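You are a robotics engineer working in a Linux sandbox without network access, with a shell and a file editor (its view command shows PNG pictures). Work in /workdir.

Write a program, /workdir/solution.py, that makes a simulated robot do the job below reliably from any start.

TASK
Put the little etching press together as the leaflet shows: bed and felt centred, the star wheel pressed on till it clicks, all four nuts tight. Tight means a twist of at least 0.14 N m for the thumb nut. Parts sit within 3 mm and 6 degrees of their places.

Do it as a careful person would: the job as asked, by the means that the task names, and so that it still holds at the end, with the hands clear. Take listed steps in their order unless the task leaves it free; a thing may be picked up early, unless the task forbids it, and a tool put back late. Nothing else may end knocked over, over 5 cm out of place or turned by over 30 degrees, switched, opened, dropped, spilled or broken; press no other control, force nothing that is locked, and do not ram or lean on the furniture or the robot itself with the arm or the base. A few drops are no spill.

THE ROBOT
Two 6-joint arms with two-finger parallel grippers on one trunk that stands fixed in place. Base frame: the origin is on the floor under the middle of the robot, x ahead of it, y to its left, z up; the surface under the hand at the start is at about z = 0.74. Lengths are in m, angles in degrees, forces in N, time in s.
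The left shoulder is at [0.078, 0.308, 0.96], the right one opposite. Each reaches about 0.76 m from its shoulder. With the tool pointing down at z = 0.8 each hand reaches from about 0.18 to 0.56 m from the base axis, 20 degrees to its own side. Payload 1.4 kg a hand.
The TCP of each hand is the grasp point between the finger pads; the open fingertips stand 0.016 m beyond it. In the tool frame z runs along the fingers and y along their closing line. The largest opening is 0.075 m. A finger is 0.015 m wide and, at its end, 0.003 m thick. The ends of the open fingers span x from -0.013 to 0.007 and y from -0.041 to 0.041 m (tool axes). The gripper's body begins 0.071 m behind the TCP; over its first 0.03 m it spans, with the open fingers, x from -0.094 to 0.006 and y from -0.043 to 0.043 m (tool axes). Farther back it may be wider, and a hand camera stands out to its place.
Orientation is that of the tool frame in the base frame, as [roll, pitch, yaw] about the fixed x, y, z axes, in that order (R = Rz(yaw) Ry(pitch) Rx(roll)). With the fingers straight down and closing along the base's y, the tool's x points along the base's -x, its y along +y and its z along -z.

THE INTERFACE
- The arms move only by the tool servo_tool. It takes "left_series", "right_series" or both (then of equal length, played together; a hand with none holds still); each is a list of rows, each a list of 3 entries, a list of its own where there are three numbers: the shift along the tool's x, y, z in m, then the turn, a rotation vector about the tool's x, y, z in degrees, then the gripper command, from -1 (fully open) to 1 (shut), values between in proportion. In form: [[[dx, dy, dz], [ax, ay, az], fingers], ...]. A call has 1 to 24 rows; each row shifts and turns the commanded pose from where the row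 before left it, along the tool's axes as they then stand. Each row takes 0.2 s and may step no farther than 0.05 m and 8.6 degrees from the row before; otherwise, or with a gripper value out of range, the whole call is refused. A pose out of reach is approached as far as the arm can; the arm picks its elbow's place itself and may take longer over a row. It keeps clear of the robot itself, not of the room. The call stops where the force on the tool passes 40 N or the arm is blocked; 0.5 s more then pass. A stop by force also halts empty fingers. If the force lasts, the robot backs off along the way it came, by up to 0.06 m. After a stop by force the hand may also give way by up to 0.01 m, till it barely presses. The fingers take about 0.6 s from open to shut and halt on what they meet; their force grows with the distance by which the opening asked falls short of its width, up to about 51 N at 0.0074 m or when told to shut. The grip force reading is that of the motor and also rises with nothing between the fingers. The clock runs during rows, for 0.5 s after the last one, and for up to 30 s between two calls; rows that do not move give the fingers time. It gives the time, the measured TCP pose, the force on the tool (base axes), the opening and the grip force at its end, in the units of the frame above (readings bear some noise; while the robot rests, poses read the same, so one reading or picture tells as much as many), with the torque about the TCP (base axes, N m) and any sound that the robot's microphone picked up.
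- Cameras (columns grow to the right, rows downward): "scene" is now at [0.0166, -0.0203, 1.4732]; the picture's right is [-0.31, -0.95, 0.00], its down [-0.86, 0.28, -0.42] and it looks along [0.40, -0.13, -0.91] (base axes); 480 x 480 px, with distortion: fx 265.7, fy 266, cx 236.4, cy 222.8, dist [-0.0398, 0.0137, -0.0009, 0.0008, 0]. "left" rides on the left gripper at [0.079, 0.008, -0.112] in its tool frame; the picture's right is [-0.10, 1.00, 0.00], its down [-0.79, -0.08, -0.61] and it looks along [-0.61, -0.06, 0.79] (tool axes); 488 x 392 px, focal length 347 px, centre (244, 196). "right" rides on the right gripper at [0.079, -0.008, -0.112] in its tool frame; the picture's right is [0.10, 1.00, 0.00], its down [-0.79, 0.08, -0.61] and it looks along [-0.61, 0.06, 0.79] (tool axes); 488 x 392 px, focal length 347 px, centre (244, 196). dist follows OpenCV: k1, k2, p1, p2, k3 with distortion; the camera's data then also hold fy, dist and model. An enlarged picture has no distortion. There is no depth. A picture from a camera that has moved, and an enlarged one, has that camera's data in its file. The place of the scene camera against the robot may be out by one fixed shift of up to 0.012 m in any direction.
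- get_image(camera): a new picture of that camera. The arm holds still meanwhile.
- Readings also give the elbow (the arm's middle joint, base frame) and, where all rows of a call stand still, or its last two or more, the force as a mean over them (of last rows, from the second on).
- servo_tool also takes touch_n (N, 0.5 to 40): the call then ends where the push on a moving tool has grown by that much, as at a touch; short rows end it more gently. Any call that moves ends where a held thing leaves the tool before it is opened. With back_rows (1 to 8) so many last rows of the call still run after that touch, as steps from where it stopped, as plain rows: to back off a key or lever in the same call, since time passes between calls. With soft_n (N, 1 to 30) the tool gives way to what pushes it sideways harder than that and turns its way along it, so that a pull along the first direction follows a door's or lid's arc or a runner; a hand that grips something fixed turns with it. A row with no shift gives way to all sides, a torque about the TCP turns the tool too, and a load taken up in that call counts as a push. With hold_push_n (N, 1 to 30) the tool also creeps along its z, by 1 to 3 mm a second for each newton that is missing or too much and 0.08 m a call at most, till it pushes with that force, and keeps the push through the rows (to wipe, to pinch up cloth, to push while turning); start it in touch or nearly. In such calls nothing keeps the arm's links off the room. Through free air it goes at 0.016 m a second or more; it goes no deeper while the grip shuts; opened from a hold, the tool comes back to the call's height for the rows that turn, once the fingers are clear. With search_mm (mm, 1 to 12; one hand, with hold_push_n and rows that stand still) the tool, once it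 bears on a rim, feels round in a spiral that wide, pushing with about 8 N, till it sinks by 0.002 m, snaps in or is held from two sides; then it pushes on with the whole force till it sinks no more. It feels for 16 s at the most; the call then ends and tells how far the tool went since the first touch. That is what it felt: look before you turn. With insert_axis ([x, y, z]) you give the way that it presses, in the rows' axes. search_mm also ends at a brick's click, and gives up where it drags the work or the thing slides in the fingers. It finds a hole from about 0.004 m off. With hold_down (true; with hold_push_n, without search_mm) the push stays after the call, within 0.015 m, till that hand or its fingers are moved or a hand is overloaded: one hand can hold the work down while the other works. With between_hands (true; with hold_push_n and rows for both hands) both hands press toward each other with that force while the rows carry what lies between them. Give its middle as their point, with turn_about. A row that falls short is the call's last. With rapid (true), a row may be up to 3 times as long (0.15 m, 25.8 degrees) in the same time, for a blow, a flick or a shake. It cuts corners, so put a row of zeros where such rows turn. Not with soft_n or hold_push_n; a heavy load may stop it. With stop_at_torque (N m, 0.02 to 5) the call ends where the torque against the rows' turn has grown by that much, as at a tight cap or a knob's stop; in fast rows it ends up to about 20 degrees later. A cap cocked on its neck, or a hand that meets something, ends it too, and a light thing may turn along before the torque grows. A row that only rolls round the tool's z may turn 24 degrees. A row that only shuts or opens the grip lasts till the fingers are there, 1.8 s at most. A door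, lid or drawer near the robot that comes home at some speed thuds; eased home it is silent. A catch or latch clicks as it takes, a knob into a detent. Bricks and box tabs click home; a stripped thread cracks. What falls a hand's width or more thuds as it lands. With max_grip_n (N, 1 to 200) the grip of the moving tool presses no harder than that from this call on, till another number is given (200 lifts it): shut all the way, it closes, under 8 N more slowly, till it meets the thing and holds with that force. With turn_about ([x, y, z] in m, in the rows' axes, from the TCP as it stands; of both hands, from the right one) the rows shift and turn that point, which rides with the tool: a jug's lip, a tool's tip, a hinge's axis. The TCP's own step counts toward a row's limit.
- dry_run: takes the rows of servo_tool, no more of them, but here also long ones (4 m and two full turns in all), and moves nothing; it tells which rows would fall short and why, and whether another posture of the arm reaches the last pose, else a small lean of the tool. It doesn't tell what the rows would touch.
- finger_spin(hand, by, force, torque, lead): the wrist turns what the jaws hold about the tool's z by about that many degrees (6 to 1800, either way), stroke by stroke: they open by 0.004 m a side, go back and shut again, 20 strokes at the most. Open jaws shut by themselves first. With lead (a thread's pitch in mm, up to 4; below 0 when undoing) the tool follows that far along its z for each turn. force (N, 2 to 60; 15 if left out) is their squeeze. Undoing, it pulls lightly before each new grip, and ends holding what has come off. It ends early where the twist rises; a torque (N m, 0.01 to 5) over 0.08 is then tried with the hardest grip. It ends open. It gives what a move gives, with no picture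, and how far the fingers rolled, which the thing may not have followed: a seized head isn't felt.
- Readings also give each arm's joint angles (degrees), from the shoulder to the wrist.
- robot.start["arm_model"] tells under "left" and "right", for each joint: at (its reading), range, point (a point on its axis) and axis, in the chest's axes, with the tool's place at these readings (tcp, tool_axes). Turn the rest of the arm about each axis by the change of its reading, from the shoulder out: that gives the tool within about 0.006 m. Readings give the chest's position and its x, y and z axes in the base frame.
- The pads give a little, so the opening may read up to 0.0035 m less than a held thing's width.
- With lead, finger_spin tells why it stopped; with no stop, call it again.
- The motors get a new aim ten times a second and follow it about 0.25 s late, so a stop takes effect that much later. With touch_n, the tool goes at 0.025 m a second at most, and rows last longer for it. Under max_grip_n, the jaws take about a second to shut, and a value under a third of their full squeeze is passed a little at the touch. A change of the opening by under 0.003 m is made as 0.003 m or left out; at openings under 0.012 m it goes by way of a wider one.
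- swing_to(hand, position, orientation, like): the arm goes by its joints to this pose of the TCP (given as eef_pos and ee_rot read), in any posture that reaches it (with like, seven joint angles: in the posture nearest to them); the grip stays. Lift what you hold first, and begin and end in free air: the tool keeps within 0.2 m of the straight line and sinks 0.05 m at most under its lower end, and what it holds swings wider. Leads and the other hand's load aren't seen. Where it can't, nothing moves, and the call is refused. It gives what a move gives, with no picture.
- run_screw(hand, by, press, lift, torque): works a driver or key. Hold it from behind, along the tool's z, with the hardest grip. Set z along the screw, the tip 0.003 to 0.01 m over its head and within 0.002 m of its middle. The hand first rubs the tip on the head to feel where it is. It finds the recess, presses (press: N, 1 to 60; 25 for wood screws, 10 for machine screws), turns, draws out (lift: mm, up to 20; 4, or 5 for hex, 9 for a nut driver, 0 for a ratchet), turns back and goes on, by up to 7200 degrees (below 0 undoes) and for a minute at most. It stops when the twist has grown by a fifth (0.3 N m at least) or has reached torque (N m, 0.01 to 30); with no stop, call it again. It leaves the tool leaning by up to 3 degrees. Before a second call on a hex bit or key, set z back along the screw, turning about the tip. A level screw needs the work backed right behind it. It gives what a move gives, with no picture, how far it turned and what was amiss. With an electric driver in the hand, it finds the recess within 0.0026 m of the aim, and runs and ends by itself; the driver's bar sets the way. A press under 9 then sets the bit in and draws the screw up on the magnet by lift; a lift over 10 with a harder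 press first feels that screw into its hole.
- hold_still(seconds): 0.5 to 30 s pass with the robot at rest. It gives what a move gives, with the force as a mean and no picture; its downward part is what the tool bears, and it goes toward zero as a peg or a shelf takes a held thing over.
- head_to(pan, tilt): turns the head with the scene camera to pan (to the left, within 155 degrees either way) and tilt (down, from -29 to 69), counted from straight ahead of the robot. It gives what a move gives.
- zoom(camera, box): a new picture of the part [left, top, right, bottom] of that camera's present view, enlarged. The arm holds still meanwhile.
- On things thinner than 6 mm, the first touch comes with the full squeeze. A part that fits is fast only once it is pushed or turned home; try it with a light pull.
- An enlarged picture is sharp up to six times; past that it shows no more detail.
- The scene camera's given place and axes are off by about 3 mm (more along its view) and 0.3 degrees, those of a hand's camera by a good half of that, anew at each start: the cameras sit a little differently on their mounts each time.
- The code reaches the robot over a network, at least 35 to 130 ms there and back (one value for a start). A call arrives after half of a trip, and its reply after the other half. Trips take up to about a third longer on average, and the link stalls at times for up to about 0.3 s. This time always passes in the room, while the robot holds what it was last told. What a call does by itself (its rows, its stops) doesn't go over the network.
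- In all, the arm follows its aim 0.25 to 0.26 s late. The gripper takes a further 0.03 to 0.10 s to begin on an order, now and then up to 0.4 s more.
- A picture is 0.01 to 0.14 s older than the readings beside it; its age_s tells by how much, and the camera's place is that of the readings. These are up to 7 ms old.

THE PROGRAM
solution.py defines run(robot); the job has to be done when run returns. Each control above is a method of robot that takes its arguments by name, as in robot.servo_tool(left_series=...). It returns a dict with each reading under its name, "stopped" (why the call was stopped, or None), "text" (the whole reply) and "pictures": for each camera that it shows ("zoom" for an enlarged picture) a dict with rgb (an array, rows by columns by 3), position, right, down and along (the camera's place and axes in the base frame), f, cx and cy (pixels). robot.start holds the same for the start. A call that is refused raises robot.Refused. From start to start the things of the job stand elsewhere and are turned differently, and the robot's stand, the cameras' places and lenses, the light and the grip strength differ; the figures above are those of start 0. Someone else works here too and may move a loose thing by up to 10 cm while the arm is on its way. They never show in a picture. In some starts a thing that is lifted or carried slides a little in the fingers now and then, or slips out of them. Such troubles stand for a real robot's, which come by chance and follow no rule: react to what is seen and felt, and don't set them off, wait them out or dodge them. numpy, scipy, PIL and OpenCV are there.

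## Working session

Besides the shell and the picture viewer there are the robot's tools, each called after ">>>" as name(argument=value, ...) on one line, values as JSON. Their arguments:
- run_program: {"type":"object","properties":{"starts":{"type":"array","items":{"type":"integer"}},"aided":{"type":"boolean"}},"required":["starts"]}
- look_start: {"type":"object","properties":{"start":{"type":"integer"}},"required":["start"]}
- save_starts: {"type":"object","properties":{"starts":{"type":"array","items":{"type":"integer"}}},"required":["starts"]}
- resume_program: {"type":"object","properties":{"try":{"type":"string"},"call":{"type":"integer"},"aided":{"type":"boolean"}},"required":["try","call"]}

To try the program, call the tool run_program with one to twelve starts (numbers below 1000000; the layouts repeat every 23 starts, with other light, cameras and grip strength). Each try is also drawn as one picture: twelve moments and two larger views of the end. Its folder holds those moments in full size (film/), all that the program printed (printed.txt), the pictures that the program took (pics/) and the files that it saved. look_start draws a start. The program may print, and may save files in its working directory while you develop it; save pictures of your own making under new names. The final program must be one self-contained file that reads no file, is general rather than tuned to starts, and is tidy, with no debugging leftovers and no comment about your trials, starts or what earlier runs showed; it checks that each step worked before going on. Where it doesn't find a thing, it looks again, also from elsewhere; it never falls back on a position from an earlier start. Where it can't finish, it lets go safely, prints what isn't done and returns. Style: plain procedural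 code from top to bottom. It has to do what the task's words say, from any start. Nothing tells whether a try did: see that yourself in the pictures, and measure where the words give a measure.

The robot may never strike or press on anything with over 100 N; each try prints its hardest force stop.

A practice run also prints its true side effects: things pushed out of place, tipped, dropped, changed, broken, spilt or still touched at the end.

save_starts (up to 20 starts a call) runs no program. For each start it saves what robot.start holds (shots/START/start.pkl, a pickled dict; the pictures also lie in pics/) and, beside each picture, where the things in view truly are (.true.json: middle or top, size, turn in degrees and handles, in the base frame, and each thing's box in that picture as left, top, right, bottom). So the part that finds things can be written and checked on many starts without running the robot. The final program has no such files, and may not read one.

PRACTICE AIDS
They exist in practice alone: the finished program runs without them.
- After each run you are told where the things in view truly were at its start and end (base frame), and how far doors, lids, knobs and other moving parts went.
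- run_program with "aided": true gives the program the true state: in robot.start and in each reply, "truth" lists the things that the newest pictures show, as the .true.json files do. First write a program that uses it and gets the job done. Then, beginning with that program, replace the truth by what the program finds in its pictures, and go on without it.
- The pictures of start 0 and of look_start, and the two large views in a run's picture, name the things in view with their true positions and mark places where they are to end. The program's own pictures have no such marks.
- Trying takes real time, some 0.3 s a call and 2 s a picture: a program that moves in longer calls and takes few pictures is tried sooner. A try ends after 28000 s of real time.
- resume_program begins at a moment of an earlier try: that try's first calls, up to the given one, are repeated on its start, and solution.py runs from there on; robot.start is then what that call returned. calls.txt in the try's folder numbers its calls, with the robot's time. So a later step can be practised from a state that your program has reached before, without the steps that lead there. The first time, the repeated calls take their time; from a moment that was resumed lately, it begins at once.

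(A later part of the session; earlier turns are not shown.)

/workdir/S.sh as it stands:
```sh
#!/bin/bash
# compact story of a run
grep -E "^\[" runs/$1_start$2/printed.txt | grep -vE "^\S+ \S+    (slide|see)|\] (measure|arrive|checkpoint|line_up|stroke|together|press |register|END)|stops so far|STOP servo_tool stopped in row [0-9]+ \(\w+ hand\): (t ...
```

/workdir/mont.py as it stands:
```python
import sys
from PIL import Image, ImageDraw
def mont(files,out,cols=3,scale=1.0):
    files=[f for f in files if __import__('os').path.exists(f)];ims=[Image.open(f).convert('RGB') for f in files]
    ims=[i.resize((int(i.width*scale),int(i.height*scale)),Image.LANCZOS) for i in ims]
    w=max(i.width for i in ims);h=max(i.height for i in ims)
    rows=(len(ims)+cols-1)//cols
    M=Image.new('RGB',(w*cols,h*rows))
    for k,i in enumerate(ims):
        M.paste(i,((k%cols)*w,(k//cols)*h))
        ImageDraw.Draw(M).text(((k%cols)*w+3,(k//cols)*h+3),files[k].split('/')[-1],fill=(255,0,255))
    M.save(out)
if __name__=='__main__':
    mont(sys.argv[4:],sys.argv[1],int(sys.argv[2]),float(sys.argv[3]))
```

```bash
cd /workdir && sed -n 1,110p src/87_fasten.py
```

```text
# ---------------------------------------------------------------- the wheel and the nuts

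NUT_WIDTH, NUT_OPENING, PITCH = 23.2, 32.0, 1.0

# The twists (N m) beyond the joints' own drag from which a nut counts as snug and as tight, and the most to give it.
SNUG, TIGHT, MOST_TWIST = 0.08, 0.2, 0.5


def hold_down(arm, aims):
    """Press the base onto the table with an empty hand, clear of the other one's aims; False if it cannot get there."""
    B, second = where(world.base), shapes_of(other(arm)) + [(gripper_shape(22), T) for T in aims]
    costs = brace_costs(arm, B) + crowding(inverse(B) @ other(arm).tool[None])[:, 0] / 2
    some = cheapest(costs, 60)
    tools = B @ braces().tools[some]
    shapes = [(gripper_shape(0), tools)] + limbs(arm, solve(arm, tools))[1:]
    room = np.min([clearance(shape, poses, second, 30) for shape, poses in shapes], axis=0)
    for i in cheapest(np.where(room > 8, costs[some] + (30 - room) / 3, np.inf), 1):
        set_fingers(arm, 0, max_grip_n=15)
        travel(arm, lifted(tools[i], 40))
        look(arm.camera, [world.base] + parts_of('cheek'))
        for height in (25, 7):
            steer(arm, lifted(where(world.base) @ braces().tools[some[i]], height), 1.5)
        slide(arm, lifted(arm.tool, -10), 3, touch_n=8)
        servo([(arm, [arm.aim] * 8)], hold_push_n=25, hold_down=True)
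        return True
    return False


def press(arm, most):
    """Push the wheel along its shaft, harder and harder until it clicks, and ease off again.

    Each joint is given its share of the push, so that the soft wrist keeps its angles and the wheel stays straight.
    """
    wrist, start, trim = STIFFNESS < 1, arm.read, np.zeros(6)
    for push in np.arange(6, most + 1, 4):
        trim += 0.8 * (start - arm.read)
        aim = np.where(wrist, start + trim, arm.read) + push * push_lead(arm, arm.read, where(world.base))
        poses = in_rows(arm, [forward(arm, aim)])
        stopped = servo([(arm, poses + poses[-1:] * 2)])
        log('press', push, stopped, 'F', arm.force, 'T', arm.torque, 'moved', (arm.read - start).round(1), 'lead', (aim - arm.read).round(1), between(forward(arm, start), forward(arm, arm.read)).round(1))
        if stopped or world.clicked or norm(spot(forward(arm, arm.read)) - spot(forward(arm, start))) > 25:
            break
    slack = np.where(wrist, start, arm.read - 0.3 * push * push_lead(arm, arm.read, where(world.base)))
    servo([(arm, in_rows(arm, forward(arm, np.linspace(solve(arm, arm.aim), slack, 10)[1:])))])


def press_home(arm, seat):
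    """Press the wheel on until it clicks, with the other hand holding the base down if a light push does not do."""
    for most in (16, 42, 42):
        if world.clicked:
            return
        lead = push_lead(arm, arm.read, where(world.base))
        aims = forward(arm, true_joints(arm) + np.array([[12], [24], [36]]) * lead)
        braced = most > 20 and hold_down(other(arm), aims)
        before = arm.tool
        press(arm, most)
        moved = between(before, arm.tool) * [1, 1, 0, 0, 0, 1]
        if braced:
            relax(other(arm))
            withdraw(other(arm))
            park(other(arm))
        if norm(moved[:2]) > 9:
            world.base.T = flat(nudge(before, moved) @ inverse(before) @ world.base.T)
        loosen(world.base, six((2 + norm(moved[:2]) / 4, 0.01), (0.01, 1 + abs(moved[5]))))
        after_contact(arm, seat)


def press_again(wheel):
    """Take hold of the wheel on its shaft and press it home."""
    B, T = where(world.base), where(wheel)
    options = [pick for arm in world.arms for pick in picks(arm, wheel, T, grasps('wheel').costs, 100)]
    costs = np.array([pick.own + work_cost(pick.arm, 'wheel', B, inverse(B) @ T @ pick.hold[None])[0] for pick in options])
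    for i in cheapest(costs, 1):
        if grip(wheel, options[i]):
            wheel.seated, seat = False, SEATS['wheel'][0] @ symmetries('wheel', True)
            seat = seat[(seat[:, :3, :3] * (inverse(B) @ T)[:3, :3]).sum((1, 2)).argmax()]
            press_home(options[i].arm, seat)
            release(options[i].arm, Record(seat=seat, number=0))


def round_rod(number, tool, angles):
    """The poses of a tool that turns a nut down its rod by these angles."""
    axis = where(world.base) @ SEATS['nut'][number]
    return axis @ shift(-PITCH / 360 * angles[:, None] * Z) @ turn(Z, -angles) @ inverse(axis) @ tool


def start_thread(arm, number):
    """Turn the nut in the hand onto its rod, and try with a light pull whether its thread has caught."""
    tools = round_rod(number, lifted(arm.tool, -1), np.arange(1, 21) * 7.5)
    free = np.minimum(leeway(arm, tools), leeway(arm, lifted(tools, 25))) > 3
    free &= room_along(arm, solve(arm, tools), 3, False) > 1
    follow(arm, tools[:max(np.r_[free, False].argmin(), 6)])
    relax(arm)
    before, aim = arm.tool, arm.aim
    slide(arm, lifted(before, 9), 3, touch_n=9)
    rise = spot(arm.tool, PINCH)[2] - spot(before, PINCH)[2]
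    log('pull', round(rise, 1), arm.force, between(before, arm.tool).round(1))
    if rise < 4.5:
        servo([(arm, in_rows(arm, [aim]))])
    return rise < 4.5


def stroke_for(nut):
    """The best stroke on a nut: the arm, its tool's first pose in the base's frame and the angle."""
    way, B, best = ways('nut', nut.number), where(world.base), Record(cost=np.inf)
    options = list(itertools.product(world.arms, (30, 60, 90, 120, 150)))
    costs = np.array([work_cost(arm, 'nut', B, way.tools, angle) + 500 / angle for arm, angle in options])
    costs += grasps('nut').costs[way.index] + way.costs / 2
```

```bash
cd /workdir && R=runs/040_start65; python3 mont.py pics/m.png 3 1.0 $R/v_0258*.jpg $R/v_0275_right_wheel.jpg $R/v_0280_right_wheel.jpg $R/v_0278_scene_wheel.jpg $R/v_0291_left_wheel.jpg $R/v_0294_right_wheel.jpg; grep -E "^\[(27[5-9]|28[0-9]|29[0-9]) " $R/printed.txt | grep -E "base|cheek T" | cut -c1-120 | head -50
```

```text
[275 t496]    see right base True 0.60 n315 s3.0 [-0.8  2.7  3.  -0.2  0.2  0.1] 
[275 t496]    see right cheek True 0.68 n87 s2.6 [-1.5  0.3  2.6  0.1 -0.2  0.2] 
[277 t499]    see right base True 0.61 n338 s3.5 [-1.3 -0.5  3.8  0.5 -0.1  2.9] 
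[277 t499]    see right cheek True 0.73 n111 s3.5 [-1.3 -0.1  1.6  0.2 -0.   0.3] 
[278 t499]    see scene base True 0.65 n496 s1.5 [-0.1 -1.8  1.3 -0.  -0.1  3.2] 
[278 t499]    see scene cheek True 0.76 n306 s1.4 [ 0.4  0.7 -1.6  0.  -0.1  0.2] 
[278 t499]    see scene cheek True 0.81 n150 s1.5 [ 3.4  1.3 -4.6  0.   0.1  0.2] 
[280 t502]    see right base True 0.61 n465 s2.4 [-2.3  0.3  0.5  0.4  0.   3.4] 
[280 t502]    see right cheek True 0.77 n161 s3.2 [-0.7 -0.2  0.8  0.2 -0.1  0.4] 
[281 t502]    see scene base True 0.67 n474 s3.4 [-0.7 -1.5  2.9 -0.  -0.  -0.7] 
[281 t502]    see scene cheek True 0.75 n307 s1.2 [ 1.   0.9 -2.3 -0.  -0.1 -0.1] 
[281 t502]    see scene cheek True 0.82 n178 s1.4 [ 3.9  1.  -5.2 -0.   0.1  0.2] 
[285 t509]    see right base True 0.64 n419 s1.3 [ 0.7 -1.6  1.3  0.1 -0.1  3. ] 
[285 t509]    see right cheek True 0.79 n172 s1.5 [-0.6 -0.4  0.3  0.2 -0.1  0.6] 
[286 t509]    see scene base True 0.70 n302 s2.8 [-1.9  0.4  1.8 -0.  -0.1 -0.5] 
[286 t509]    see scene cheek True 0.76 n301 s2.9 [-0.1  1.1 -2.1 -0.1  0.1 -0.1] 
[286 t509]    see scene cheek True 0.81 n195 s1.6 [ 4.2  1.4 -5.6 -0.   0.1  0.2] 
[289 t513]    see right base True 0.60 n363 s4.2 [-7.5  3.2  3.8  0.5 -0.1  3.5] 
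[289 t513]    see right cheek True 0.67 n109 s2.1 [-1.1 -0.1  1.1  0.2 -0.   0.2] 
[291 t519]    see left base True 0.75 n372 s3.9 [-2.7  1.5 -2.   0.   0.8  3.9] 
[291 t519]    see left cheek True 0.81 n278 s3.1 [ 0.6 -0.5 -3.2 -0.   0.2 -0.3] 
[291 t519]    see left cheek True 0.87 n30 s1.8 [ 1.1 -0.1 -1.6 -0.1  0.   0.1] 
[294 t527]    see right base False 0.42 n433 s7.2 [-4.5  3.4 -2.4 -0.2  0.2  1.7] 
[295 t527]    see scene base True 0.67 n582 s1.3 [-4.7 -2.3  2.5 -0.  -0.1  3.7] 
[295 t527]    see scene cheek True 0.79 n137 s1.4 [ 0.7  0.8 -2.4  0.  -0.1  0.2] 
[295 t527]    see scene cheek True 0.81 n186 s1.6 [ 3.4  1.2 -4.5 -0.   0.1  0.3] 
[297 t530]    see right base True 0.59 n454 s2.9 [-5.3  1.2 -0.2  0.3  0.3  2.4] 
[297 t530]    see right cheek True 0.69 n181 s2.4 [-1.2 -0.2  1.3  0.1 -0.1 -0. ] 
[298 t530]    see scene base True 0.70 n514 s1.6 [-0.4 -1.1  2.1 -0.  -0.1  0.1] 
[298 t530]    see scene cheek True 0.81 n136 s1.2 [ 1.3  0.7 -3.   0.1 -0.   0.2] 
[298 t530]    see scene cheek True 0.81 n192 s1.7 [ 3.5  1.1 -4.7 -0.   0.1  0.2] 
```

View /workdir/pics/m.png

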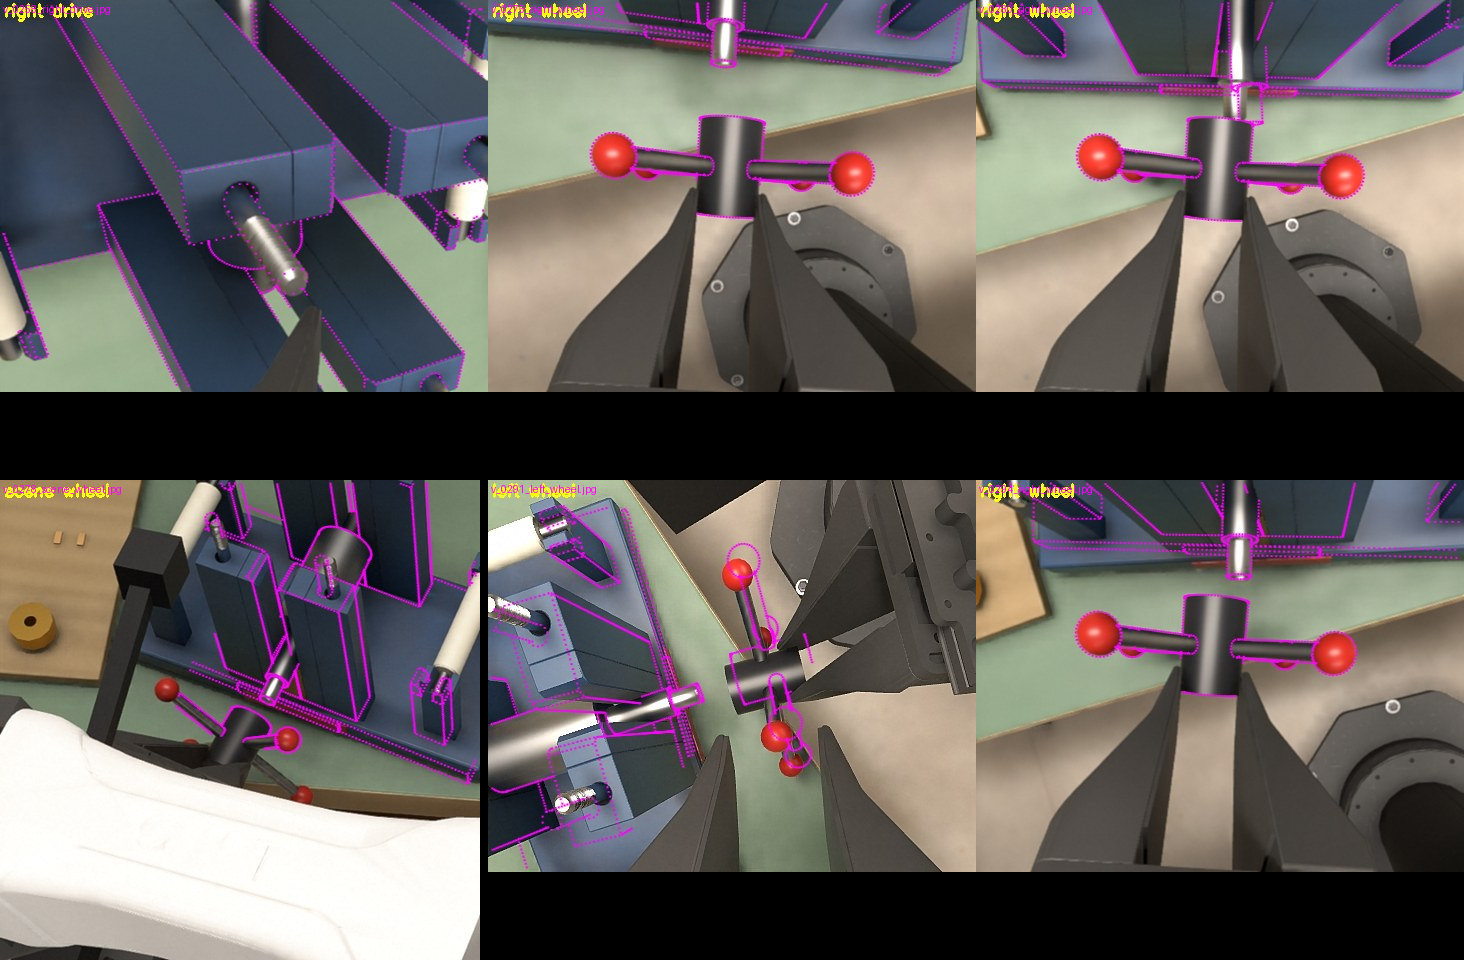

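```bash
cd /workdir && cat src/40_filter.py; grep -n "^def " src/50_vision.py src/55_find.py | tr '\n' ' '; sed -n '/^def sight/,$p' src/50_vision.py
```

```text
# ---------------------------------------------------------------- what is known, and how well

world = Record(robot=None, cov=np.zeros((0, 0)), bodies=[], parts=[], fixtures=[], boards=[], arms=[], scene=None,
               base=None, table=None, racks=[], bumps=[], phantoms=[], hauls=0, clicked=False,
               dice=np.random.default_rng(0))

USUAL_LOAD = np.array([0, 9, 5, 0.4, 0, 0])
PLAY = np.array([0.17, 0.06, 0.04, 0.05, 0.1, 0.08])
WANDER = np.array([0.05, 0.07, 0.07, 0.1, 0.1, 0.1])


def claim(sigmas):
    """Add unknowns with these standard deviations to the filter and return their indices."""
    count = len(world.cov)
    world.cov = np.pad(world.cov, (0, len(sigmas)))
    world.cov[count:, count:] = np.diag(np.square(sigmas))
    return slice(count, count + len(sigmas))


def six(mm, degrees):
    """Standard deviations of a pose; each argument is one number, or a pair for level and upright."""
    return np.concatenate([np.broadcast_to(v, 2)[[0, 0, 1]] for v in (mm, degrees)]).astype(float)


def add_body(T, sigmas, on=None, **more):
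    """A rigid body with pose T in the frame of what it is on: an arm, another body or (None) the room."""
    body = Record(T=T, on=on, slot=claim(sigmas), **more)
    world.bodies.append(body)
    return body


def is_arm(thing):
    return hasattr(thing, 'side')


def error_terms(arm, u, play):
    """A joint is off by a constant, by its sag, by its play and by a wandering rest: the four factors."""
    return np.stack([1 + 0 * u, gravity_load(arm, u) - USUAL_LOAD, play + 0 * u, 1 + 0 * u], axis=-2)


def joint_error(arm, u, play=0):
    return (error_terms(arm, u, play) * arm.error).sum(-2)


def true_joints(arm):
    return arm.read + joint_error(arm, arm.read, arm.play)


def where(thing):
    """The pose of a body, or of an arm's tool, in the room."""
    if thing is None:
        return np.eye(4)
    return thing.tool if is_arm(thing) else where(thing.on) @ thing.T


def both(R):
    return np.kron(np.eye(2), R[:3, :3])


def lever(offset):
    """How a point at an offset shifts and turns with a nudge."""
    L = np.eye(6)
    L[:3, 3:] = np.cross(np.eye(3), offset).T * RAD
    return L


def sway(thing, point):
    """How a point riding on a thing shifts and turns with each unknown of the filter."""
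    J = np.zeros((6, len(world.cov)))
    if thing is None:
        return J
    if is_arm(thing):
        frames = links(thing, true_joints(thing))
        axes = [T[:3, :3] @ axis for T, axis in zip(frames, JOINT_AXES)]
        screws = np.array([np.r_[np.cross(a, point - spot(T)) * RAD, a] for T, a in zip(frames, axes)]).T
        J[:, thing.slot] = np.hstack([screws * term for term in error_terms(thing, thing.read, thing.play)])
        return J
    J[:, thing.slot] = lever(point - spot(where(thing))) @ both(where(thing.on))
    return J + sway(thing.on, point)


def absorb(H, information, pull):
    """Kalman update with a measurement of H @ unknowns, given by its information matrix and vector."""
    cross = world.cov @ H.T
    gain = cross @ np.linalg.inv(np.eye(len(H)) + information @ H @ cross)
    change = gain @ pull
    world.cov = world.cov - gain @ information @ cross.T
    world.cov = (world.cov + world.cov.T) / 2
    for body in world.bodies:
        body.T = nudge(body.T, change[body.slot])
    for arm in world.arms:
        arm.error += change[arm.slot].reshape(4, 6)
        arm.tool = forward(arm, true_joints(arm))


def spread(body, sigmas):
    """The covariance of a body's pose if it shifts, and turns about its middle or the fingers, by sigmas."""
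    pivot = PINCH if is_arm(body.on) else spot(body.T, (body.shape.low + body.shape.high) / 2)
    L = lever(spot(body.T) - pivot) * sigmas
    return L @ L.T


def assume(body, T, sigmas):
    """Take it as measured that a body has the pose T on what it is on."""
    information = np.linalg.inv(spread(body, sigmas))
    absorb(np.eye(len(world.cov))[body.slot], information, information @ between(body.T, T))


def loosen(body, sigmas):
    """Allow for the body having moved."""
    world.cov[body.slot, body.slot] += spread(body, sigmas)


def unsettle(arm):
    """Allow for the joints having given way, unread, to a new load."""
    rest = slice(arm.slot.stop - 6, arm.slot.stop)
    world.cov[rest, rest] += np.diag(WANDER ** 2)


def attach(body, holder):
    """From now on the body rides on holder."""
    T = where(body)
    F = both(where(holder)).T @ (sway(body, spot(T)) - sway(holder, spot(T)))
    rows = F @ world.cov
    rows[:, body.slot] = rows @ F.T
    world.cov[body.slot, :], world.cov[:, body.slot] = rows, rows.T
    body.T, body.on = inverse(where(holder)) @ T, holder


def restart(body, T, sigmas, holder=None):
    """Forget where a body was, and begin anew from a pose in the room."""
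    world.cov[body.slot, :] = world.cov[:, body.slot] = 0
    body.T, body.on = inverse(where(holder)) @ T, holder
    loosen(body, sigmas)


def note_joints(arm, u):
    """Follow the arm to new joint readings."""
    change = u - arm.read
    play = np.clip(arm.play + change / PLAY, -1, 1)
    keep = np.exp(-np.abs(change).max() / 25)
    rest = slice(arm.slot.stop - 6, arm.slot.stop)
    world.cov[rest, :] *= keep
    world.cov[:, rest] *= keep
    world.cov[rest, rest] += np.diag((1 - keep ** 2) * WANDER ** 2 + (0.15 * PLAY * (play - arm.play)) ** 2)
    arm.error[3] *= keep
    arm.read, arm.play = u, play
    arm.tool = forward(arm, true_joints(arm))


def tool_reading(reply, arm):
    T = shift(np.array(reply[arm.name + '_eef_pos']) * 1000)
    T[:3, :3] = Rotation.from_euler('xyz', reply[arm.name + '_ee_rot'], degrees=True).as_matrix()
    return T


def camera_reading(picture):
    U, _, V = np.linalg.svd(np.c_[picture['right'], picture['down'], picture['along']])
    return frame(np.array(picture['position']) * 1000, *(U @ V).T)


def add_camera(name, picture, T, sigmas, on=None):
    height, width = picture['rgb'].shape[:2]
    return add_body(T, sigmas, on, name=name, given=T, size=np.array([width, height]), f=picture['f'],
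                    centre=np.array([picture['cx'], picture['cy']]), barrel=picture.get('dist', [0, 0])[:2])


def wake(robot):
    """Set up the arms and cameras from the first readings."""
    world.robot = robot
    pictures = robot.start['pictures']
    world.scene = add_camera('scene', pictures['scene'], camera_reading(pictures['scene']), six(7, 0.4))
    for name, side in (('left', 1), ('right', -1)):
        sigmas = np.r_[2, 2.5, 2, 3, 1.5, 2.5, 0, 0.25, 0.25, 0.3, 0.3, 0.3, 0.04 + 0 * PLAY, WANDER]
        arm = Record(name=name, side=side, slot=claim(sigmas), error=np.zeros((4, 6)), play=np.zeros(6), load=None,
                     opening=robot.start[name + '_opening'] * 1000, fingers=-1.0, force=np.zeros(3), barred=[])
        arm.error[2] = -PLAY
        arm.aim = tool_reading(robot.start, arm)
        arm.read = solve(arm, arm.aim)
        arm.tool = arm.aim
        arm.camera = add_camera(name, pictures[name], inverse(arm.aim) @ camera_reading(pictures[name]),
                                six(1.5, 0.25), arm)
        world.arms.append(arm)
src/50_vision.py:8:def pixels(view, points): src/50_vision.py:13:def make_view(camera, rgb, f, centre): src/50_vision.py:18:def zoom(camera, low, high, most=6): src/50_vision.py:30:def plain_pixels(camera, points): src/50_vision.py:38:def zoom_on(camera, points, margin=8.0): src/50_vision.py:46:def screens(part, view): src/50_vision.py:54:def in_sight(points, eye, things): src/50_vision.py:70:def edge_samples(shape, T, view, C, things): src/50_vision.py:85:def edge_slopes(samples, T, view, C): src/50_vision.py:94:def nearby_edges(view, samples, reach): src/50_vision.py:111:def likely_shifts(view, samples, reach, count): src/50_vision.py:132:def settle(shape, T, step, view, C, things, prior, doubt): src/50_vision.py:153:def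 fit(shape, T, cov, view, things, tries=3): src/50_vision.py:171:def relative_sway(thing, camera, point): src/50_vision.py:175:def fit_error(part, view, rough=0.0): src/50_vision.py:184:def learn(part, view, found): src/50_vision.py:193:def try_fit(part, view, extra=np.zeros(6)): src/50_vision.py:203:def mover(part): src/50_vision.py:208:def slack_of(part): src/50_vision.py:217:def follow_load(part, view, least): src/50_vision.py:226:def sight(part, view, least=0.5): src/50_vision.py:251:def look(camera, parts, points=None, margin=8.0): src/55_find.py:23:def rests(kind): src/55_find.py:28:def any_way(kind): src/55_find.py:39:def tints(view): src/55_find.py:57:def tinted(view, names): src/55_find.py:63:def on_plane(view, uv, height): src/55_find.py:70:def floors(): src/55_find.py:79:def ground(points): src/55_find.py:87:def over_board(T): src/55_find.py:92:def floor_seen(view, uv): src/55_find.py:97:def inside_table(points): src/55_find.py:102:def grounded(shape, T): src/55_find.py:108:def silhouette(solids, T, view, low=(0, 0), size=None, scale=1.0): src/55_find.py:118:def blobs(mask, least): src/55_find.py:124:def guesses(kind, ways, view, mask, corner, size): src/55_find.py:161:def twins(kind, A, B): src/55_find.py:174:def nearest_twin(kind, A, B): src/55_find.py:179:def alike(kind, A, B, mm, degrees): src/55_find.py:184:def colour_share(part, T, view): src/55_find.py:197:def lying(kind, T): src/55_find.py:207:def identify(part, view, poses, most): src/55_find.py:229:def register(part, view, found): src/55_find.py:248:def unexplained(view, names, in_front=False): src/55_find.py:259:def leads(view, kinds, in_front): src/55_find.py:276:def follow_up(found, wanted, view): src/55_find.py:298:def search(view, parts, least=0.58, in_front=False): src/55_find.py:313:def mosaic(tiles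, f=1200): src/55_find.py:329:def panorama(points): src/55_find.py:338:def hull_on_plane(view, patch, height): src/55_find.py:344:def opened(mask, size): src/55_find.py:348:def map_table(view): src/55_find.py:367:def map_clutter(view, names, least): def sight(part, view, least=0.5):
    """Fit a part to a view and, if it is there or has moved just a little, learn from it."""
    found = try_fit(part, view)
    in_other_hand = is_arm(part.on) and part.on is not view.camera.on
    if is_arm(part.on) and not in_other_hand and found.amount > 60 and found.score < least:
        follow_load(part, view, max(0.58, try_fit(part, view, slack_of(part)).score + 0.05))
        found = try_fit(part, view)
    if found.amount > 45 and not in_other_hand and (found.score < 0.74 or found.surprise > 3.5):
        slack = slack_of(mover(part))
        moved = try_fit(part, view, slack)
        better = moved.score > max(least + 0.08, found.score + (0.05 if found.surprise < 3.5 else -0.01))
        better &= moved.surprise < 3.5 or part.kind in LAYERS or not part.seated
        if better and (part.on is not None or part is world.base or colour_share(part, moved.T, view) > 0.35):
            loosen(mover(part), slack)
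            found = moved
    part.last = found
    if found.score < least or found.surprise > (6 if found.amount > 45 else 3) or found.amount < 25:
        return False
    for _ in range(2):
        if found.score < least or learn(part, view, found):
            break
        found = try_fit(part, view)
    return True


def look(camera, parts, points=None, margin=8.0):
    """Take an enlarged picture of some parts (or of the points given) and return those that were seen in it."""
    if points is None:
        points = np.concatenate([apply(where(part), part.shape.corners) for part in parts])
    H = relative_sway(parts[0], camera, points.mean(0))
    view = zoom_on(camera, points, margin + 2 * np.sqrt(np.diag(H @ world.cov @ H.T)[:3].max()))
    world.view = view
    return [part for part in parts if sight(part, view)]
```

```bash
cd /workdir && ./S.sh 040 43 "set_aside False|draw_nearer False" | cut -c1-140 | sed -n '22,125p'
```

```text
[198 t387] enter True side -1 miss [-0.3 -1.4 -2.1 -0.1 0. -0.3] 
[201 t388] lower True drop 0.0 miss [-0.3 -1.8 0.6 -0. 0. -0.1] 
[206 t392] release 0 [('guide', ([-0.8, 0.2, 0.1, -0.5, 0. , -0.3]))] 
[210 t403] grip guide left False cost 8.5 open 25.4 hold [ 0. 2. 15. 122. 122. -11.] lean 10 
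[219 t414] grip guide left True cost 7.0 open 12.6 hold [ 0. 9. 12. 127. 127. -0.] lean 2 
[233 t437] creep None [-0.4 -0.9 -1.3 0.5 -0.2 -0.3] F [-6.7 1.5 0.1] 
[235 t437] enter True side -1 miss [ 0.4 -0.3 -1.6 -1.2 0. -0.7] 
[238 t439] lower True drop 0.0 miss [ 0.3 -0.2 0. 0.1 0. -0.6] 
[243 t443] release 1 [('guide', ([ 0.5, -0.1, -0.3, 0. , 0. , -0.7]))] 
[256 t472] grip drive right True cost 17.4 open 29.3 hold [ 0. -11. 12. -122. 122. 11.] lean 10 
[267 t492] creep None [ 0.5 -2. 0.1 -0.3 -0.4 -0.3] F [ 5.1 1.3 -3.5] 
[269 t492] enter True side 1 miss [ 0.5 1.2 -68.8 0.7 0. -0.3] 
[275 t497] lower True drop 30.0 miss [ 0.6 0.3 -29.8 0.3 0. -0.8] cpu4
[281 t504] release 0 [('drive', ([-0.3, 0.7, 1.6, 0.5, 0. , 0.6]))] 
[291 t525] grip wheel right True cost 13.9 open 20.4 hold [ -5. 5. 29. 50. 122. -24.] lean 50 
[305 t551] enter False side 0 miss [-1.7 13.8 1.2 0.8 0. -0.1] 
[307 t551] lower False drop 0.0 miss [-1. 16.5 1.6 0.7 0. 0.4] 
[325 t586] enter False side 0 miss [ 0.9 13. -0.2 0.5 0. -0.4] 
[328 t605] TEXT the right tool went since the first touch: [0.0007, 0.0012, 0.0051]
[328 t605] push_in None (8,) F [-8.14 4.46 1.48] T [ 0.03 0.04 -0.06] miss [ 0.2 2.9 -3.6 4. 0. 1.3] 
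[331 t606] lower True drop 0.0 miss [-1. 0.3 0.3 -1. 0. -0.9] cpu3
[334 t611] TEXT heard: snap
[342 t619] release 0 [('wheel', ([ 0.3, -0.7, -0.5, -0.2, 0. , 0.1]))] 
[346 t633] draw_nearer True bed [ 650. -326. 762. -0. -0. 89.] 
[350 t642] follow_base False [ 444. -42. 744. -0. 0. -106.] 
[362 t663] draw_nearer True bed [ 635. -328. 761. 1. 1. 104.] 
[367 t671] follow_base False [ 444. -42. 744. -0. 0. -106.] 
[379 t692] draw_nearer True bed [ 630. -328. 759. -0. -0. 89.] 
[384 t698] follow_base False [ 444. -42. 744. -0. 0. -106.] 
[396 t724] grip top right True cost 3.4 open 29.4 hold [ 0. 2. 8. 127. 127. -0.] lean 1 
[406 t737] put_down [ 468. -488. 755. 0. 0. 60.] 
[406 t737] set_aside True top [ 467. -488. 755. -1. -1. 60.] 
[416 t754] grip top right True cost 3.4 open 29.4 hold [ 0. 2. 8. 127. 127. -0.] lean 1 
[426 t766] put_down [ 420. -500. 755. 0. 0. 60.] 
[426 t766] set_aside True top [ 421. -501. 755. -1. -0. 60.] 
[435 t780] grip top right True cost 3.4 open 29.4 hold [ 0. 2. 8. 127. 127. -0.] lean 1 
[445 t791] put_down [ 420. -500. 755. 0. 0. 60.] 
[445 t791] set_aside True top [ 421. -499. 755. -1. -1. 61.] 
[455 t808] grip top right True cost 3.4 open 29.4 hold [ 0. 2. 8. 127. 127. -0.] lean 1 
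[465 t819] put_down [ 420. -500. 755. 0. 0. 60.] 
[465 t819] set_aside True top [ 418. -499. 755. -1. -0. 60.] 
[474 t834] grip top right True cost 3.4 open 29.4 hold [ 0. 2. 8. 127. 127. -0.] lean 1 
[484 t845] put_down [ 420. -500. 755. 0. 0. 60.] 
[484 t845] set_aside True top [ 420. -500. 755. -1. -1. 60.] 
[493 t861] grip top right True cost 3.4 open 29.4 hold [ 0. 2. 8. 127. 127. -0.] lean 1 
[502 t871] put_down [ 420. -500. 755. 0. 0. 60.] 
[502 t871] set_aside True top [ 420. -500. 755. -1. -1. 60.] 
[511 t886] grip top right True cost 3.4 open 29.4 hold [ 0. 2. 8. 127. 127. -0.] lean 1 
[521 t897] put_down [ 420. -500. 755. 0. 0. 60.] 
[521 t897] set_aside True top [ 420. -500. 755. -1. -0. 61.] 
[521 t897] TROUBLE no headway with the bed 
[532 t921] grip top right True cost 3.4 open 29.4 hold [ -0. 2. 8. -127. -127. -0.] lean 1 
[542 t932] put_down [ 420. -500. 755. 0. 0. 60.] 
[542 t932] set_aside True top [ 419. -500. 755. -1. -0. 60.] 
[551 t947] grip top right True cost 3.4 open 29.4 hold [ 0. 2. 8. 127. 127. -0.] lean 1 
[561 t958] put_down [ 420. -500. 755. 0. 0. 60.] 
[561 t958] set_aside True top [ 421. -499. 755. -1. -1. 61.] 
[570 t972] grip top right True cost 3.4 open 29.4 hold [ 0. 2. 8. 127. 127. -0.] lean 1 
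[580 t984] put_down [ 444. -488. 755. 0. 0. 60.] 
[580 t984] set_aside True top [ 443. -487. 755. -1. -1. 60.] 
[589 t998] grip top right True cost 3.4 open 29.4 hold [ 0. 2. 8. 127. 127. -0.] lean 1 
[599 t1009] put_down [ 444. -488. 755. 0. 0. 60.] 
[599 t1009] set_aside True top [ 444. -488. 755. -1. -0. 60.] 
[608 t1025] grip top right True cost 3.4 open 29.4 hold [ 0. 2. 8. 127. 127. -0.] lean 1 
[618 t1036] put_down [ 444. -488. 755. 0. 0. 60.] 
[618 t1036] set_aside True top [ 444. -488. 755. -1. -1. 60.] 
[628 t1053] grip top right True cost 3.4 open 29.4 hold [ 0. 2. 8. 127. 127. -0.] lean 1 
[638 t1064] put_down [ 444. -488. 755. 0. 0. 60.] 
[638 t1064] set_aside True top [ 445. -488. 755. -1. -1. 60.] 
[647 t1080] grip top right True cost 3.4 open 29.4 hold [ 0. 2. 8. 127. 127. -0.] lean 1 
[657 t1090] put_down [ 444. -488. 755. 0. 0. 60.] 
[657 t1090] set_aside True top [ 444. -488. 755. -1. -1. 60.] 
[666 t1106] grip top right True cost 3.4 open 29.4 hold [ 0. 2. 8. 127. 127. -0.] lean 1 
[676 t1117] put_down [ 444. -488. 755. 0. 0. 60.] 
[676 t1117] set_aside True top [ 444. -487. 755. -1. -1. 60.] 
[685 t1132] grip top right True cost 3.4 open 29.4 hold [ 0. 2. 8. 127. 127. -0.] lean 0 
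[695 t1143] put_down [ 444. -488. 755. 0. 0. 60.] 
[695 t1143] set_aside True top [ 445. -489. 755. -1. -1. 60.] 
[704 t1158] grip top right True cost 3.4 open 29.4 hold [ 0. 2. 8. 127. 127. -0.] lean 1 
[714 t1169] put_down [ 444. -488. 755. 0. 0. 60.] 
[714 t1169] set_aside True top [ 444. -487. 755. -1. -1. 60.] 
[714 t1169] TROUBLE no headway with the bed 
[725 t1193] grip top right True cost 3.4 open 29.4 hold [ 0. 2. 8. 127. 127. -0.] lean 1 
[735 t1204] put_down [ 444. -488. 755. 0. 0. 60.] 
[735 t1204] set_aside True top [ 444. -488. 755. -1. -0. 60.] 
[745 t1221] grip top right True cost 3.4 open 29.4 hold [ 0. 2. 8. 127. 127. -0.] lean 0 
[755 t1232] put_down [ 444. -488. 755. 0. 0. 60.] 
[755 t1232] set_aside True top [ 445. -488. 755. -1. -1. 60.] 
[764 t1247] grip top right True cost 3.4 open 29.4 hold [ 0. 2. 8. 127. 127. -0.] lean 1 
[774 t1258] put_down [ 444. -488. 755. 0. 0. 60.] 
[774 t1258] set_aside True top [ 444. -489. 755. -1. -1. 60.] 
[784 t1274] grip top right True cost 3.4 open 29.4 hold [ 0. 2. 8. 127. 127. -0.] lean 1 
[794 t1285] put_down [ 444. -488. 755. 0. 0. 60.] 
[794 t1285] set_aside True top [ 443. -488. 755. -1. -1. 60.] 
[804 t1303] grip top right True cost 3.4 open 29.4 hold [ 0. 2. 8. 127. 127. -0.] lean 1 
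[814 t1315] put_down [ 408. -500. 755. 0. 0. 60.] 
[814 t1315] set_aside True top [ 409. -500. 755. -1. -1. 60.] 
[826 t1337] draw_nearer True bed [ 613. -329. 762. -1. -0. 106.] 
[831 t1345] follow_base False [ 444. -42. 745. -0. 0. -106.] 
[842 t1367] grip felt right True cost 40.1 open 53.6 hold [ -47. 0. 16. -0. -170. -0.] lean 10 
[852 t1378] put_down [ 562. -359. 759. -2. -2. 97.] 
[852 t1378] set_aside True felt [ 566. -360. 765. -6. -8. 96.] 
[862 t1393] grip felt right True cost 35.1 open 53.4 hold [ 1. 0. 15. 0. 180. 0.] lean 9 
[873 t1410] put_down [ 396. -620. 742. -0. -0. -90.] 
```

```bash
cd /workdir && ./S.sh 040 43 "set_aside False|draw_nearer False" | cut -c1-140 | sed -n '126,190p'; sed -n '/^def fit_error/,/^def sight/p' src/50_vision.py
```

```text
[873 t1410] set_aside True felt [ 395. -619. 743. -1. 0. -90.] 
[885 t1432] draw_nearer True bed [ 607. -333. 761. -1. -1. 117.] 
[890 t1440] follow_base False [ 444. -42. 745. -0. 0. -106.] 
[902 t1464] grip bed right True cost 11.7 open 55.1 hold [ 65. -0. 13. -169. -0. 62.] lean 43 
[914 t1487] enter True side 0 miss [ 0.1 -0.3 -42. -0.2 0.1 -0.1] 
[917 t1489] lower True drop 0.0 miss [ 2.1 -1. -0.1 -0.2 -0.6 -0.2] 
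[918 t1494] creep None [ 0.3 -1.1 0.1 -0.2 -0.3 -0.2] F [-1.4 -0.9 -0.1] 
[921 t1498] creep None [-0.2 -0.3 -0.3 -0.2 -0.3 0.1] F [-0.5 -0.2 -0.2] 
[924 t1502] creep None [-0.6 -2.9 -0.1 -0.3 0.1 -0.5] F [-0.3 0.4 0.5] 
[927 t1507] creep None [-0.9 -0.3 -0.1 -0. -0.3 -0.1] F [-0.4 0.4 0.8] 
[938 t1523] release 0 [('bed', ([-0.5, 1.2, 0.5, 0.3, 0.4, -0.6]))] 
[942 t1528] grip felt right False cost 20.3 open 72.2 hold [-59. 0. 16. 0. 140. -0.] lean 39 
[947 t1533] follow_base False [ 443. -42. 744. -0. 0. -106.] 
[956 t1550] grip felt right True cost 14.2 open 53.4 hold [-59. 0. 16. 0. 140. -0.] lean 41 
[968 t1570] enter True side 0 miss [ -0.2 -0. -31.5 0.1 0.1 -0.2] 
[971 t1572] lower True drop 4.0 miss [-1.3 1.3 -3.7 0.5 0.3 -0.1] 
[972 t1577] creep None [ 0.7 -1.2 1. 0.1 -0.2 -0.2] F [-0.7 -0.7 0.8] 
[983 t1595] release 0 [('felt', ([ 1.7, -0.8, 0.7, -0.1, 0. , -0.5]))] 
[993 t1612] grip top right True cost 3.3 open 29.4 hold [ 0. 12. 7. 122. 122. -11.] lean 9 
[1005 t1635] creep None [-0.1 1. -1.5 0.1 -0.5 -0.4] F [ 5.9 3.4 -2.7] 
[1007 t1635] enter True side 1 miss [ -1.4 -1.3 -25.5 1. 0. -0.1] 
[1010 t1638] lower True drop 5.0 miss [ 2. 0.6 -4.3 -0.6 0. -0.6] cpu3
[1015 t1642] release 0 [('top', ([ 0.1, 0.7, 0.8, -0.9, 0. , -0. ]))] 
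[1028 t1672] grip block left True cost 3.7 open 22.0 hold [ -3. 0. 17. 169. 0. 62.] lean 40 
[1041 t1697] enter True side 0 miss [ 0.2 0.5 -10.8 -0. -0.3 -0. ] 
[1044 t1699] lower True drop 0.0 miss [ 0.3 -1. 0.3 -0.6 -0.5 -0. ] 
[1049 t1703] release 0 [('block', ([ 0.5, -0.5, 0. , -0.2, 3.3, -0.3]))] 
[1060 t1723] grip block left True cost 2.4 open 22.0 hold [ -5. 0. 16. 0. 160. 0.] lean 21 
[1073 t1748] enter True side 0 miss [ 0. 0.9 -8. -0.2 0.1 0. ] 
[1076 t1749] lower True drop 3.0 miss [ 1.3 1.4 -6.4 0.1 -0.8 -0.2] 
[1085 t1767] TROUBLE the block does not sit right 
[1089 t1767] follow_base False [ 442. -41. 745. -0. 0. -106.] 
[1103 t1767] follow_base False [ 442. -41. 745. -0. 0. -106.] 
[1108 t1791] EXCEPTION
[1112 t1791] follow_base False [ 442. -41. 745. -0. 0. -106.] 
[1126 t1791] follow_base False [ 442. -41. 745. -0. 0. -106.] 
[1171 t1958] EXCEPTION
[1175 t1958] follow_base False [ 442. -41. 745. -0. 0. -106.] 
[1189 t1958] follow_base False [ 442. -41. 745. -0. 0. -106.] 
[1236 t2126] EXCEPTION
[1240 t2126] follow_base False [ 442. -41. 745. -0. 0. -106.] 
[1254 t2126] follow_base False [ 442. -41. 745. -0. 0. -106.] 
[1289 t2256] EXCEPTION
[1293 t2256] follow_base False [ 442. -41. 745. -0. 0. -106.] 
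[1307 t2256] follow_base False [ 442. -41. 745. -0. 0. -106.] 
[1342 t2399] EXCEPTION
[1342 t2399] cpu 319 rss 682
def fit_error(part, view, rough=0.0):
    """The covariance of what even the best fit of a part gets wrong; it is largest along the line of sight."""
    way = spot(where(part), (part.shape.low + part.shape.high) / 2) - spot(where(view.camera))
    blur = 0.08 + 0.0005 * norm(way)
    cov = np.diag(six(blur + 4 * rough, 0.1 + 25 * blur / part.shape.radius + rough) ** 2)
    cov[:3, :3] += np.outer(way, way) * ((0.006 if view.camera.on else 0.025) + 1.2 * blur / part.shape.radius) ** 2
    return cov


def learn(part, view, found):
    """Update the filter with a fit; say whether the change was small enough to be taken at its word."""
    rough = 0.1 * max(norm(found.step[3:]), norm(found.step[:3]) / 5) * (view.camera.on is not None)
    rough *= rough > 0.2
    damp = np.linalg.inv(np.eye(6) + found.information @ fit_error(part, view, rough))
    absorb(relative_sway(part, view.camera, spot(where(part))), damp @ found.information, damp @ found.pull)
    return not rough


def try_fit(part, view, extra=np.zeros(6)):
    """Fit a part where it is expected, with extra standard deviations allowed for its pose."""
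    T = where(part)
    H = relative_sway(part, view.camera, spot(T))
    R = both(where(part.on))
    cov = H @ world.cov @ H.T + R @ spread(part, extra) @ R.T + fit_error(part, view) / 2
    no_spin = np.eye(6) - np.outer(*2 * [np.r_[0 * Z, T[:3, 1]]]) * (part.kind in ROLLERS)
    return fit(part.shape, T, no_spin @ cov @ no_spin, view, screens(part, view))


def mover(part):
    """What has moved if a part is not where it was: the whole press, if the part is held fast in it."""
    return world.base if part.seated and part.kind in ('cheek', 'guide', 'drive', 'top', 'block') else part


def slack_of(part):
    """How much a part may have moved unnoticed."""
    if part.on is None and part is world.base:
        return six((5, 0.01), (0.01, 4))
    if part.seated and part.kind in ('bridge', 'nut'):
        return six((0.4, 1.5), 3)
    return six(3, 8) if is_arm(part.on) else six((6, 1.5), (2, 8)) if part.on is None else six(2.5, 4)


def follow_load(part, view, least):
    """See whether a part in the fingers has turned far about their line; if that fits better than least, take it."""
    cov, things = np.diag(six(2, 3) ** 2), screens(part, view)
    poses = part.on.tool @ shift(PINCH) @ turn(Y, np.arange(-63, 64, 6)) @ shift(-PINCH) @ part.T
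    best = max((fit(part.shape, T, cov, view, things, 2) for T in poses), key=lambda found: found.score * (found.amount > 60))
    if best.score > least and best.amount > 60:
        restart(part, best.T, six(2, 3), part.on)


def sight(part, view, least=0.5):
```

```bash
cd /workdir && R=runs/040_start43; awk -F'[[ ]' '$2>=1066 && $2<=1085' $R/printed.txt | cut -c1-150 | grep -vE "see (scene|right|left) (cheek|base|drive) True" ; python3 mont.py pics/m.png 3 1.0 $R/v_10{6[8-9],7[0-9],8[0-5]}*.jpg; ls $R/v_10{6[8-9],7[0-9],8[0-5]}*.jpg 2>/dev/null
```

```text
[1066 t1739] arrive [-0.9  0.6  0.7 -0.1  0.3  0.1] 
[1067 t1739]    see left block True 0.77 n294 s0.7 [-0.2 -0.6 -0.5  0.   0.2  0.1] 
[1068 t1739]    see scene cheek False 0.00 n0  
[1068 t1739]    see scene drive False 0.74 n20 s1.1 [ 4.8  0.  -8.4  0.   0.  -0. ] 
[1068 t1739]    see scene block False 0.67 n20 s2.6 [ 13.8  -1.7 -21.5   0.   -0.1   0.1] 
[1068 t1739] measure True block miss [  1.7   2.9 -25.6   0.   -0.5  -0.1] in hand [  -1.   -1.   16.    0. -160.    1.] 
[1069 t1742] arrive [ 0.  -0.8 -0.5  0.2 -0.3 -0.1] 
[1070 t1742]    see left drive False 0.73 n45 s3.6 [-0.7  1.   1.7 -0.  -0.  -0. ] 
[1070 t1742]    see left block True 0.78 n304 s2.2 [-0.1 -0.1 -0.1  0.1  0.5  0.2] 
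[1071 t1742]    see scene cheek False 0.00 n0  
[1071 t1742]    see scene drive False 0.78 n20 s1.1 [ 3.3  0.1 -5.2  0.   0.   0. ] 
[1071 t1742]    see scene block False 0.69 n21 s0.9 [ 0.1  0.6  0.2  0.2 -0.1  0. ] 
[1071 t1742] measure True block miss [  1.   -2.  -23.4   0.1   0.3  -0.2] in hand [  -1.   -1.   16.   -0. -160.    0.] 
[1072 t1745] arrive [-0.  -0.  -0.8  0.1 -0.2 -0. ] 
[1072 t1745] line_up miss [ -0.   -0.  -23.3   0.1   0.2  -0. ] 
[1073 t1748]    slide left miss [ 0.9 -0.3 -1.9  0.2  0.1  0. ] F [ 3.7 -2.4  5. ]
[1073 t1748] enter True side 0 miss [ 0.   0.9 -8.  -0.2  0.1  0. ] 
[1074 t1749]    slide left miss [ 0.9 -0.3 -4.1  0.1  0.1 -0. ] F [ 0.8 -0.2  7.9]
[1075 t1749]    see left block True 0.79 n320 s1.4 [0.  0.3 0.  0.8 0.1 0.2] 
[1076 t1749]    see scene cheek False 0.00 n0  
[1076 t1749]    see scene drive False 0.75 n11 s1.0 [ 1.   0.4 -1.3  0.   0.   0. ] 
[1076 t1749]    see scene block False 0.00 n0  
[1076 t1749] measure True block miss [ 1.3  1.4 -6.4  0.1 -0.8 -0.2] in hand [  -1.   -1.   16.   -0. -159.   -0.] 
[1076 t1749] lower True drop 3.0 miss [ 1.3  1.4 -6.4  0.1 -0.8 -0.2] 
[1079 t1754]    slide left miss [ 0.5 -0.   4.  -0.1 -0.1  0.1] F [-1.   1.7 -2.6]
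[1080 t1754]    see left cheek False 0.87 n9 s0.1 [-0.  0.  0.  0. -0. -0.] 
[1080 t1754]    see left block False 0.69 n226 s6.3 [ -4.6 -16.4 -13.5   3.7  -2.6  -0.4] 
[1081 t1754]    see scene cheek False 0.00 n0  
[1081 t1754]    see scene drive False 0.66 n20 s1.5 [ 2.3  0.4 -3.1  0.   0.  -0. ] 
[1081 t1754]    see scene block True 0.51 n179 s5.1 [-37.3   6.7  51.6   1.2 -15.4   2.8] 
[1081 t1754] measure True block miss [  3.1   6.9   3.2 -14.2  -5.3  -2.7] in hand  
[1083 t1758]    see left cheek False 0.84 n13 s1.2 [-0.  -0.2 -0.6 -0.  -0.1 -0. ] 
[1083 t1758]    see left drive False 0.76 n21 s1.0 [ 0.2 -0.1 -0.8 -0.  -0.  -0.1] 
[1083 t1758]    see left block False 0.48 n215 s6.9 [ -0.1  -2.6 -15.8  -3.2  -1.4   3.5] 
[1083 t1758] measure False block miss [ 0.4 -0.3  0.   0.  -0.  -0. ] in hand  
[1085 t1767] TROUBLE the block does not sit right ['advance', 'advance', 'g', 'release']
[1085 t1767] checkpoint trouble?
runs/040_start43/v_1068_scene_block.jpg
runs/040_start43/v_1070_left_block.jpg
runs/040_start43/v_1071_scene_block.jpg
runs/040_start43/v_1075_left_block.jpg
runs/040_start43/v_1076_scene_block.jpg
runs/040_start43/v_1080_left_block.jpg
runs/040_start43/v_1081_scene_block.jpg
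runs/040_start43/v_1083_left_block.jpg
```

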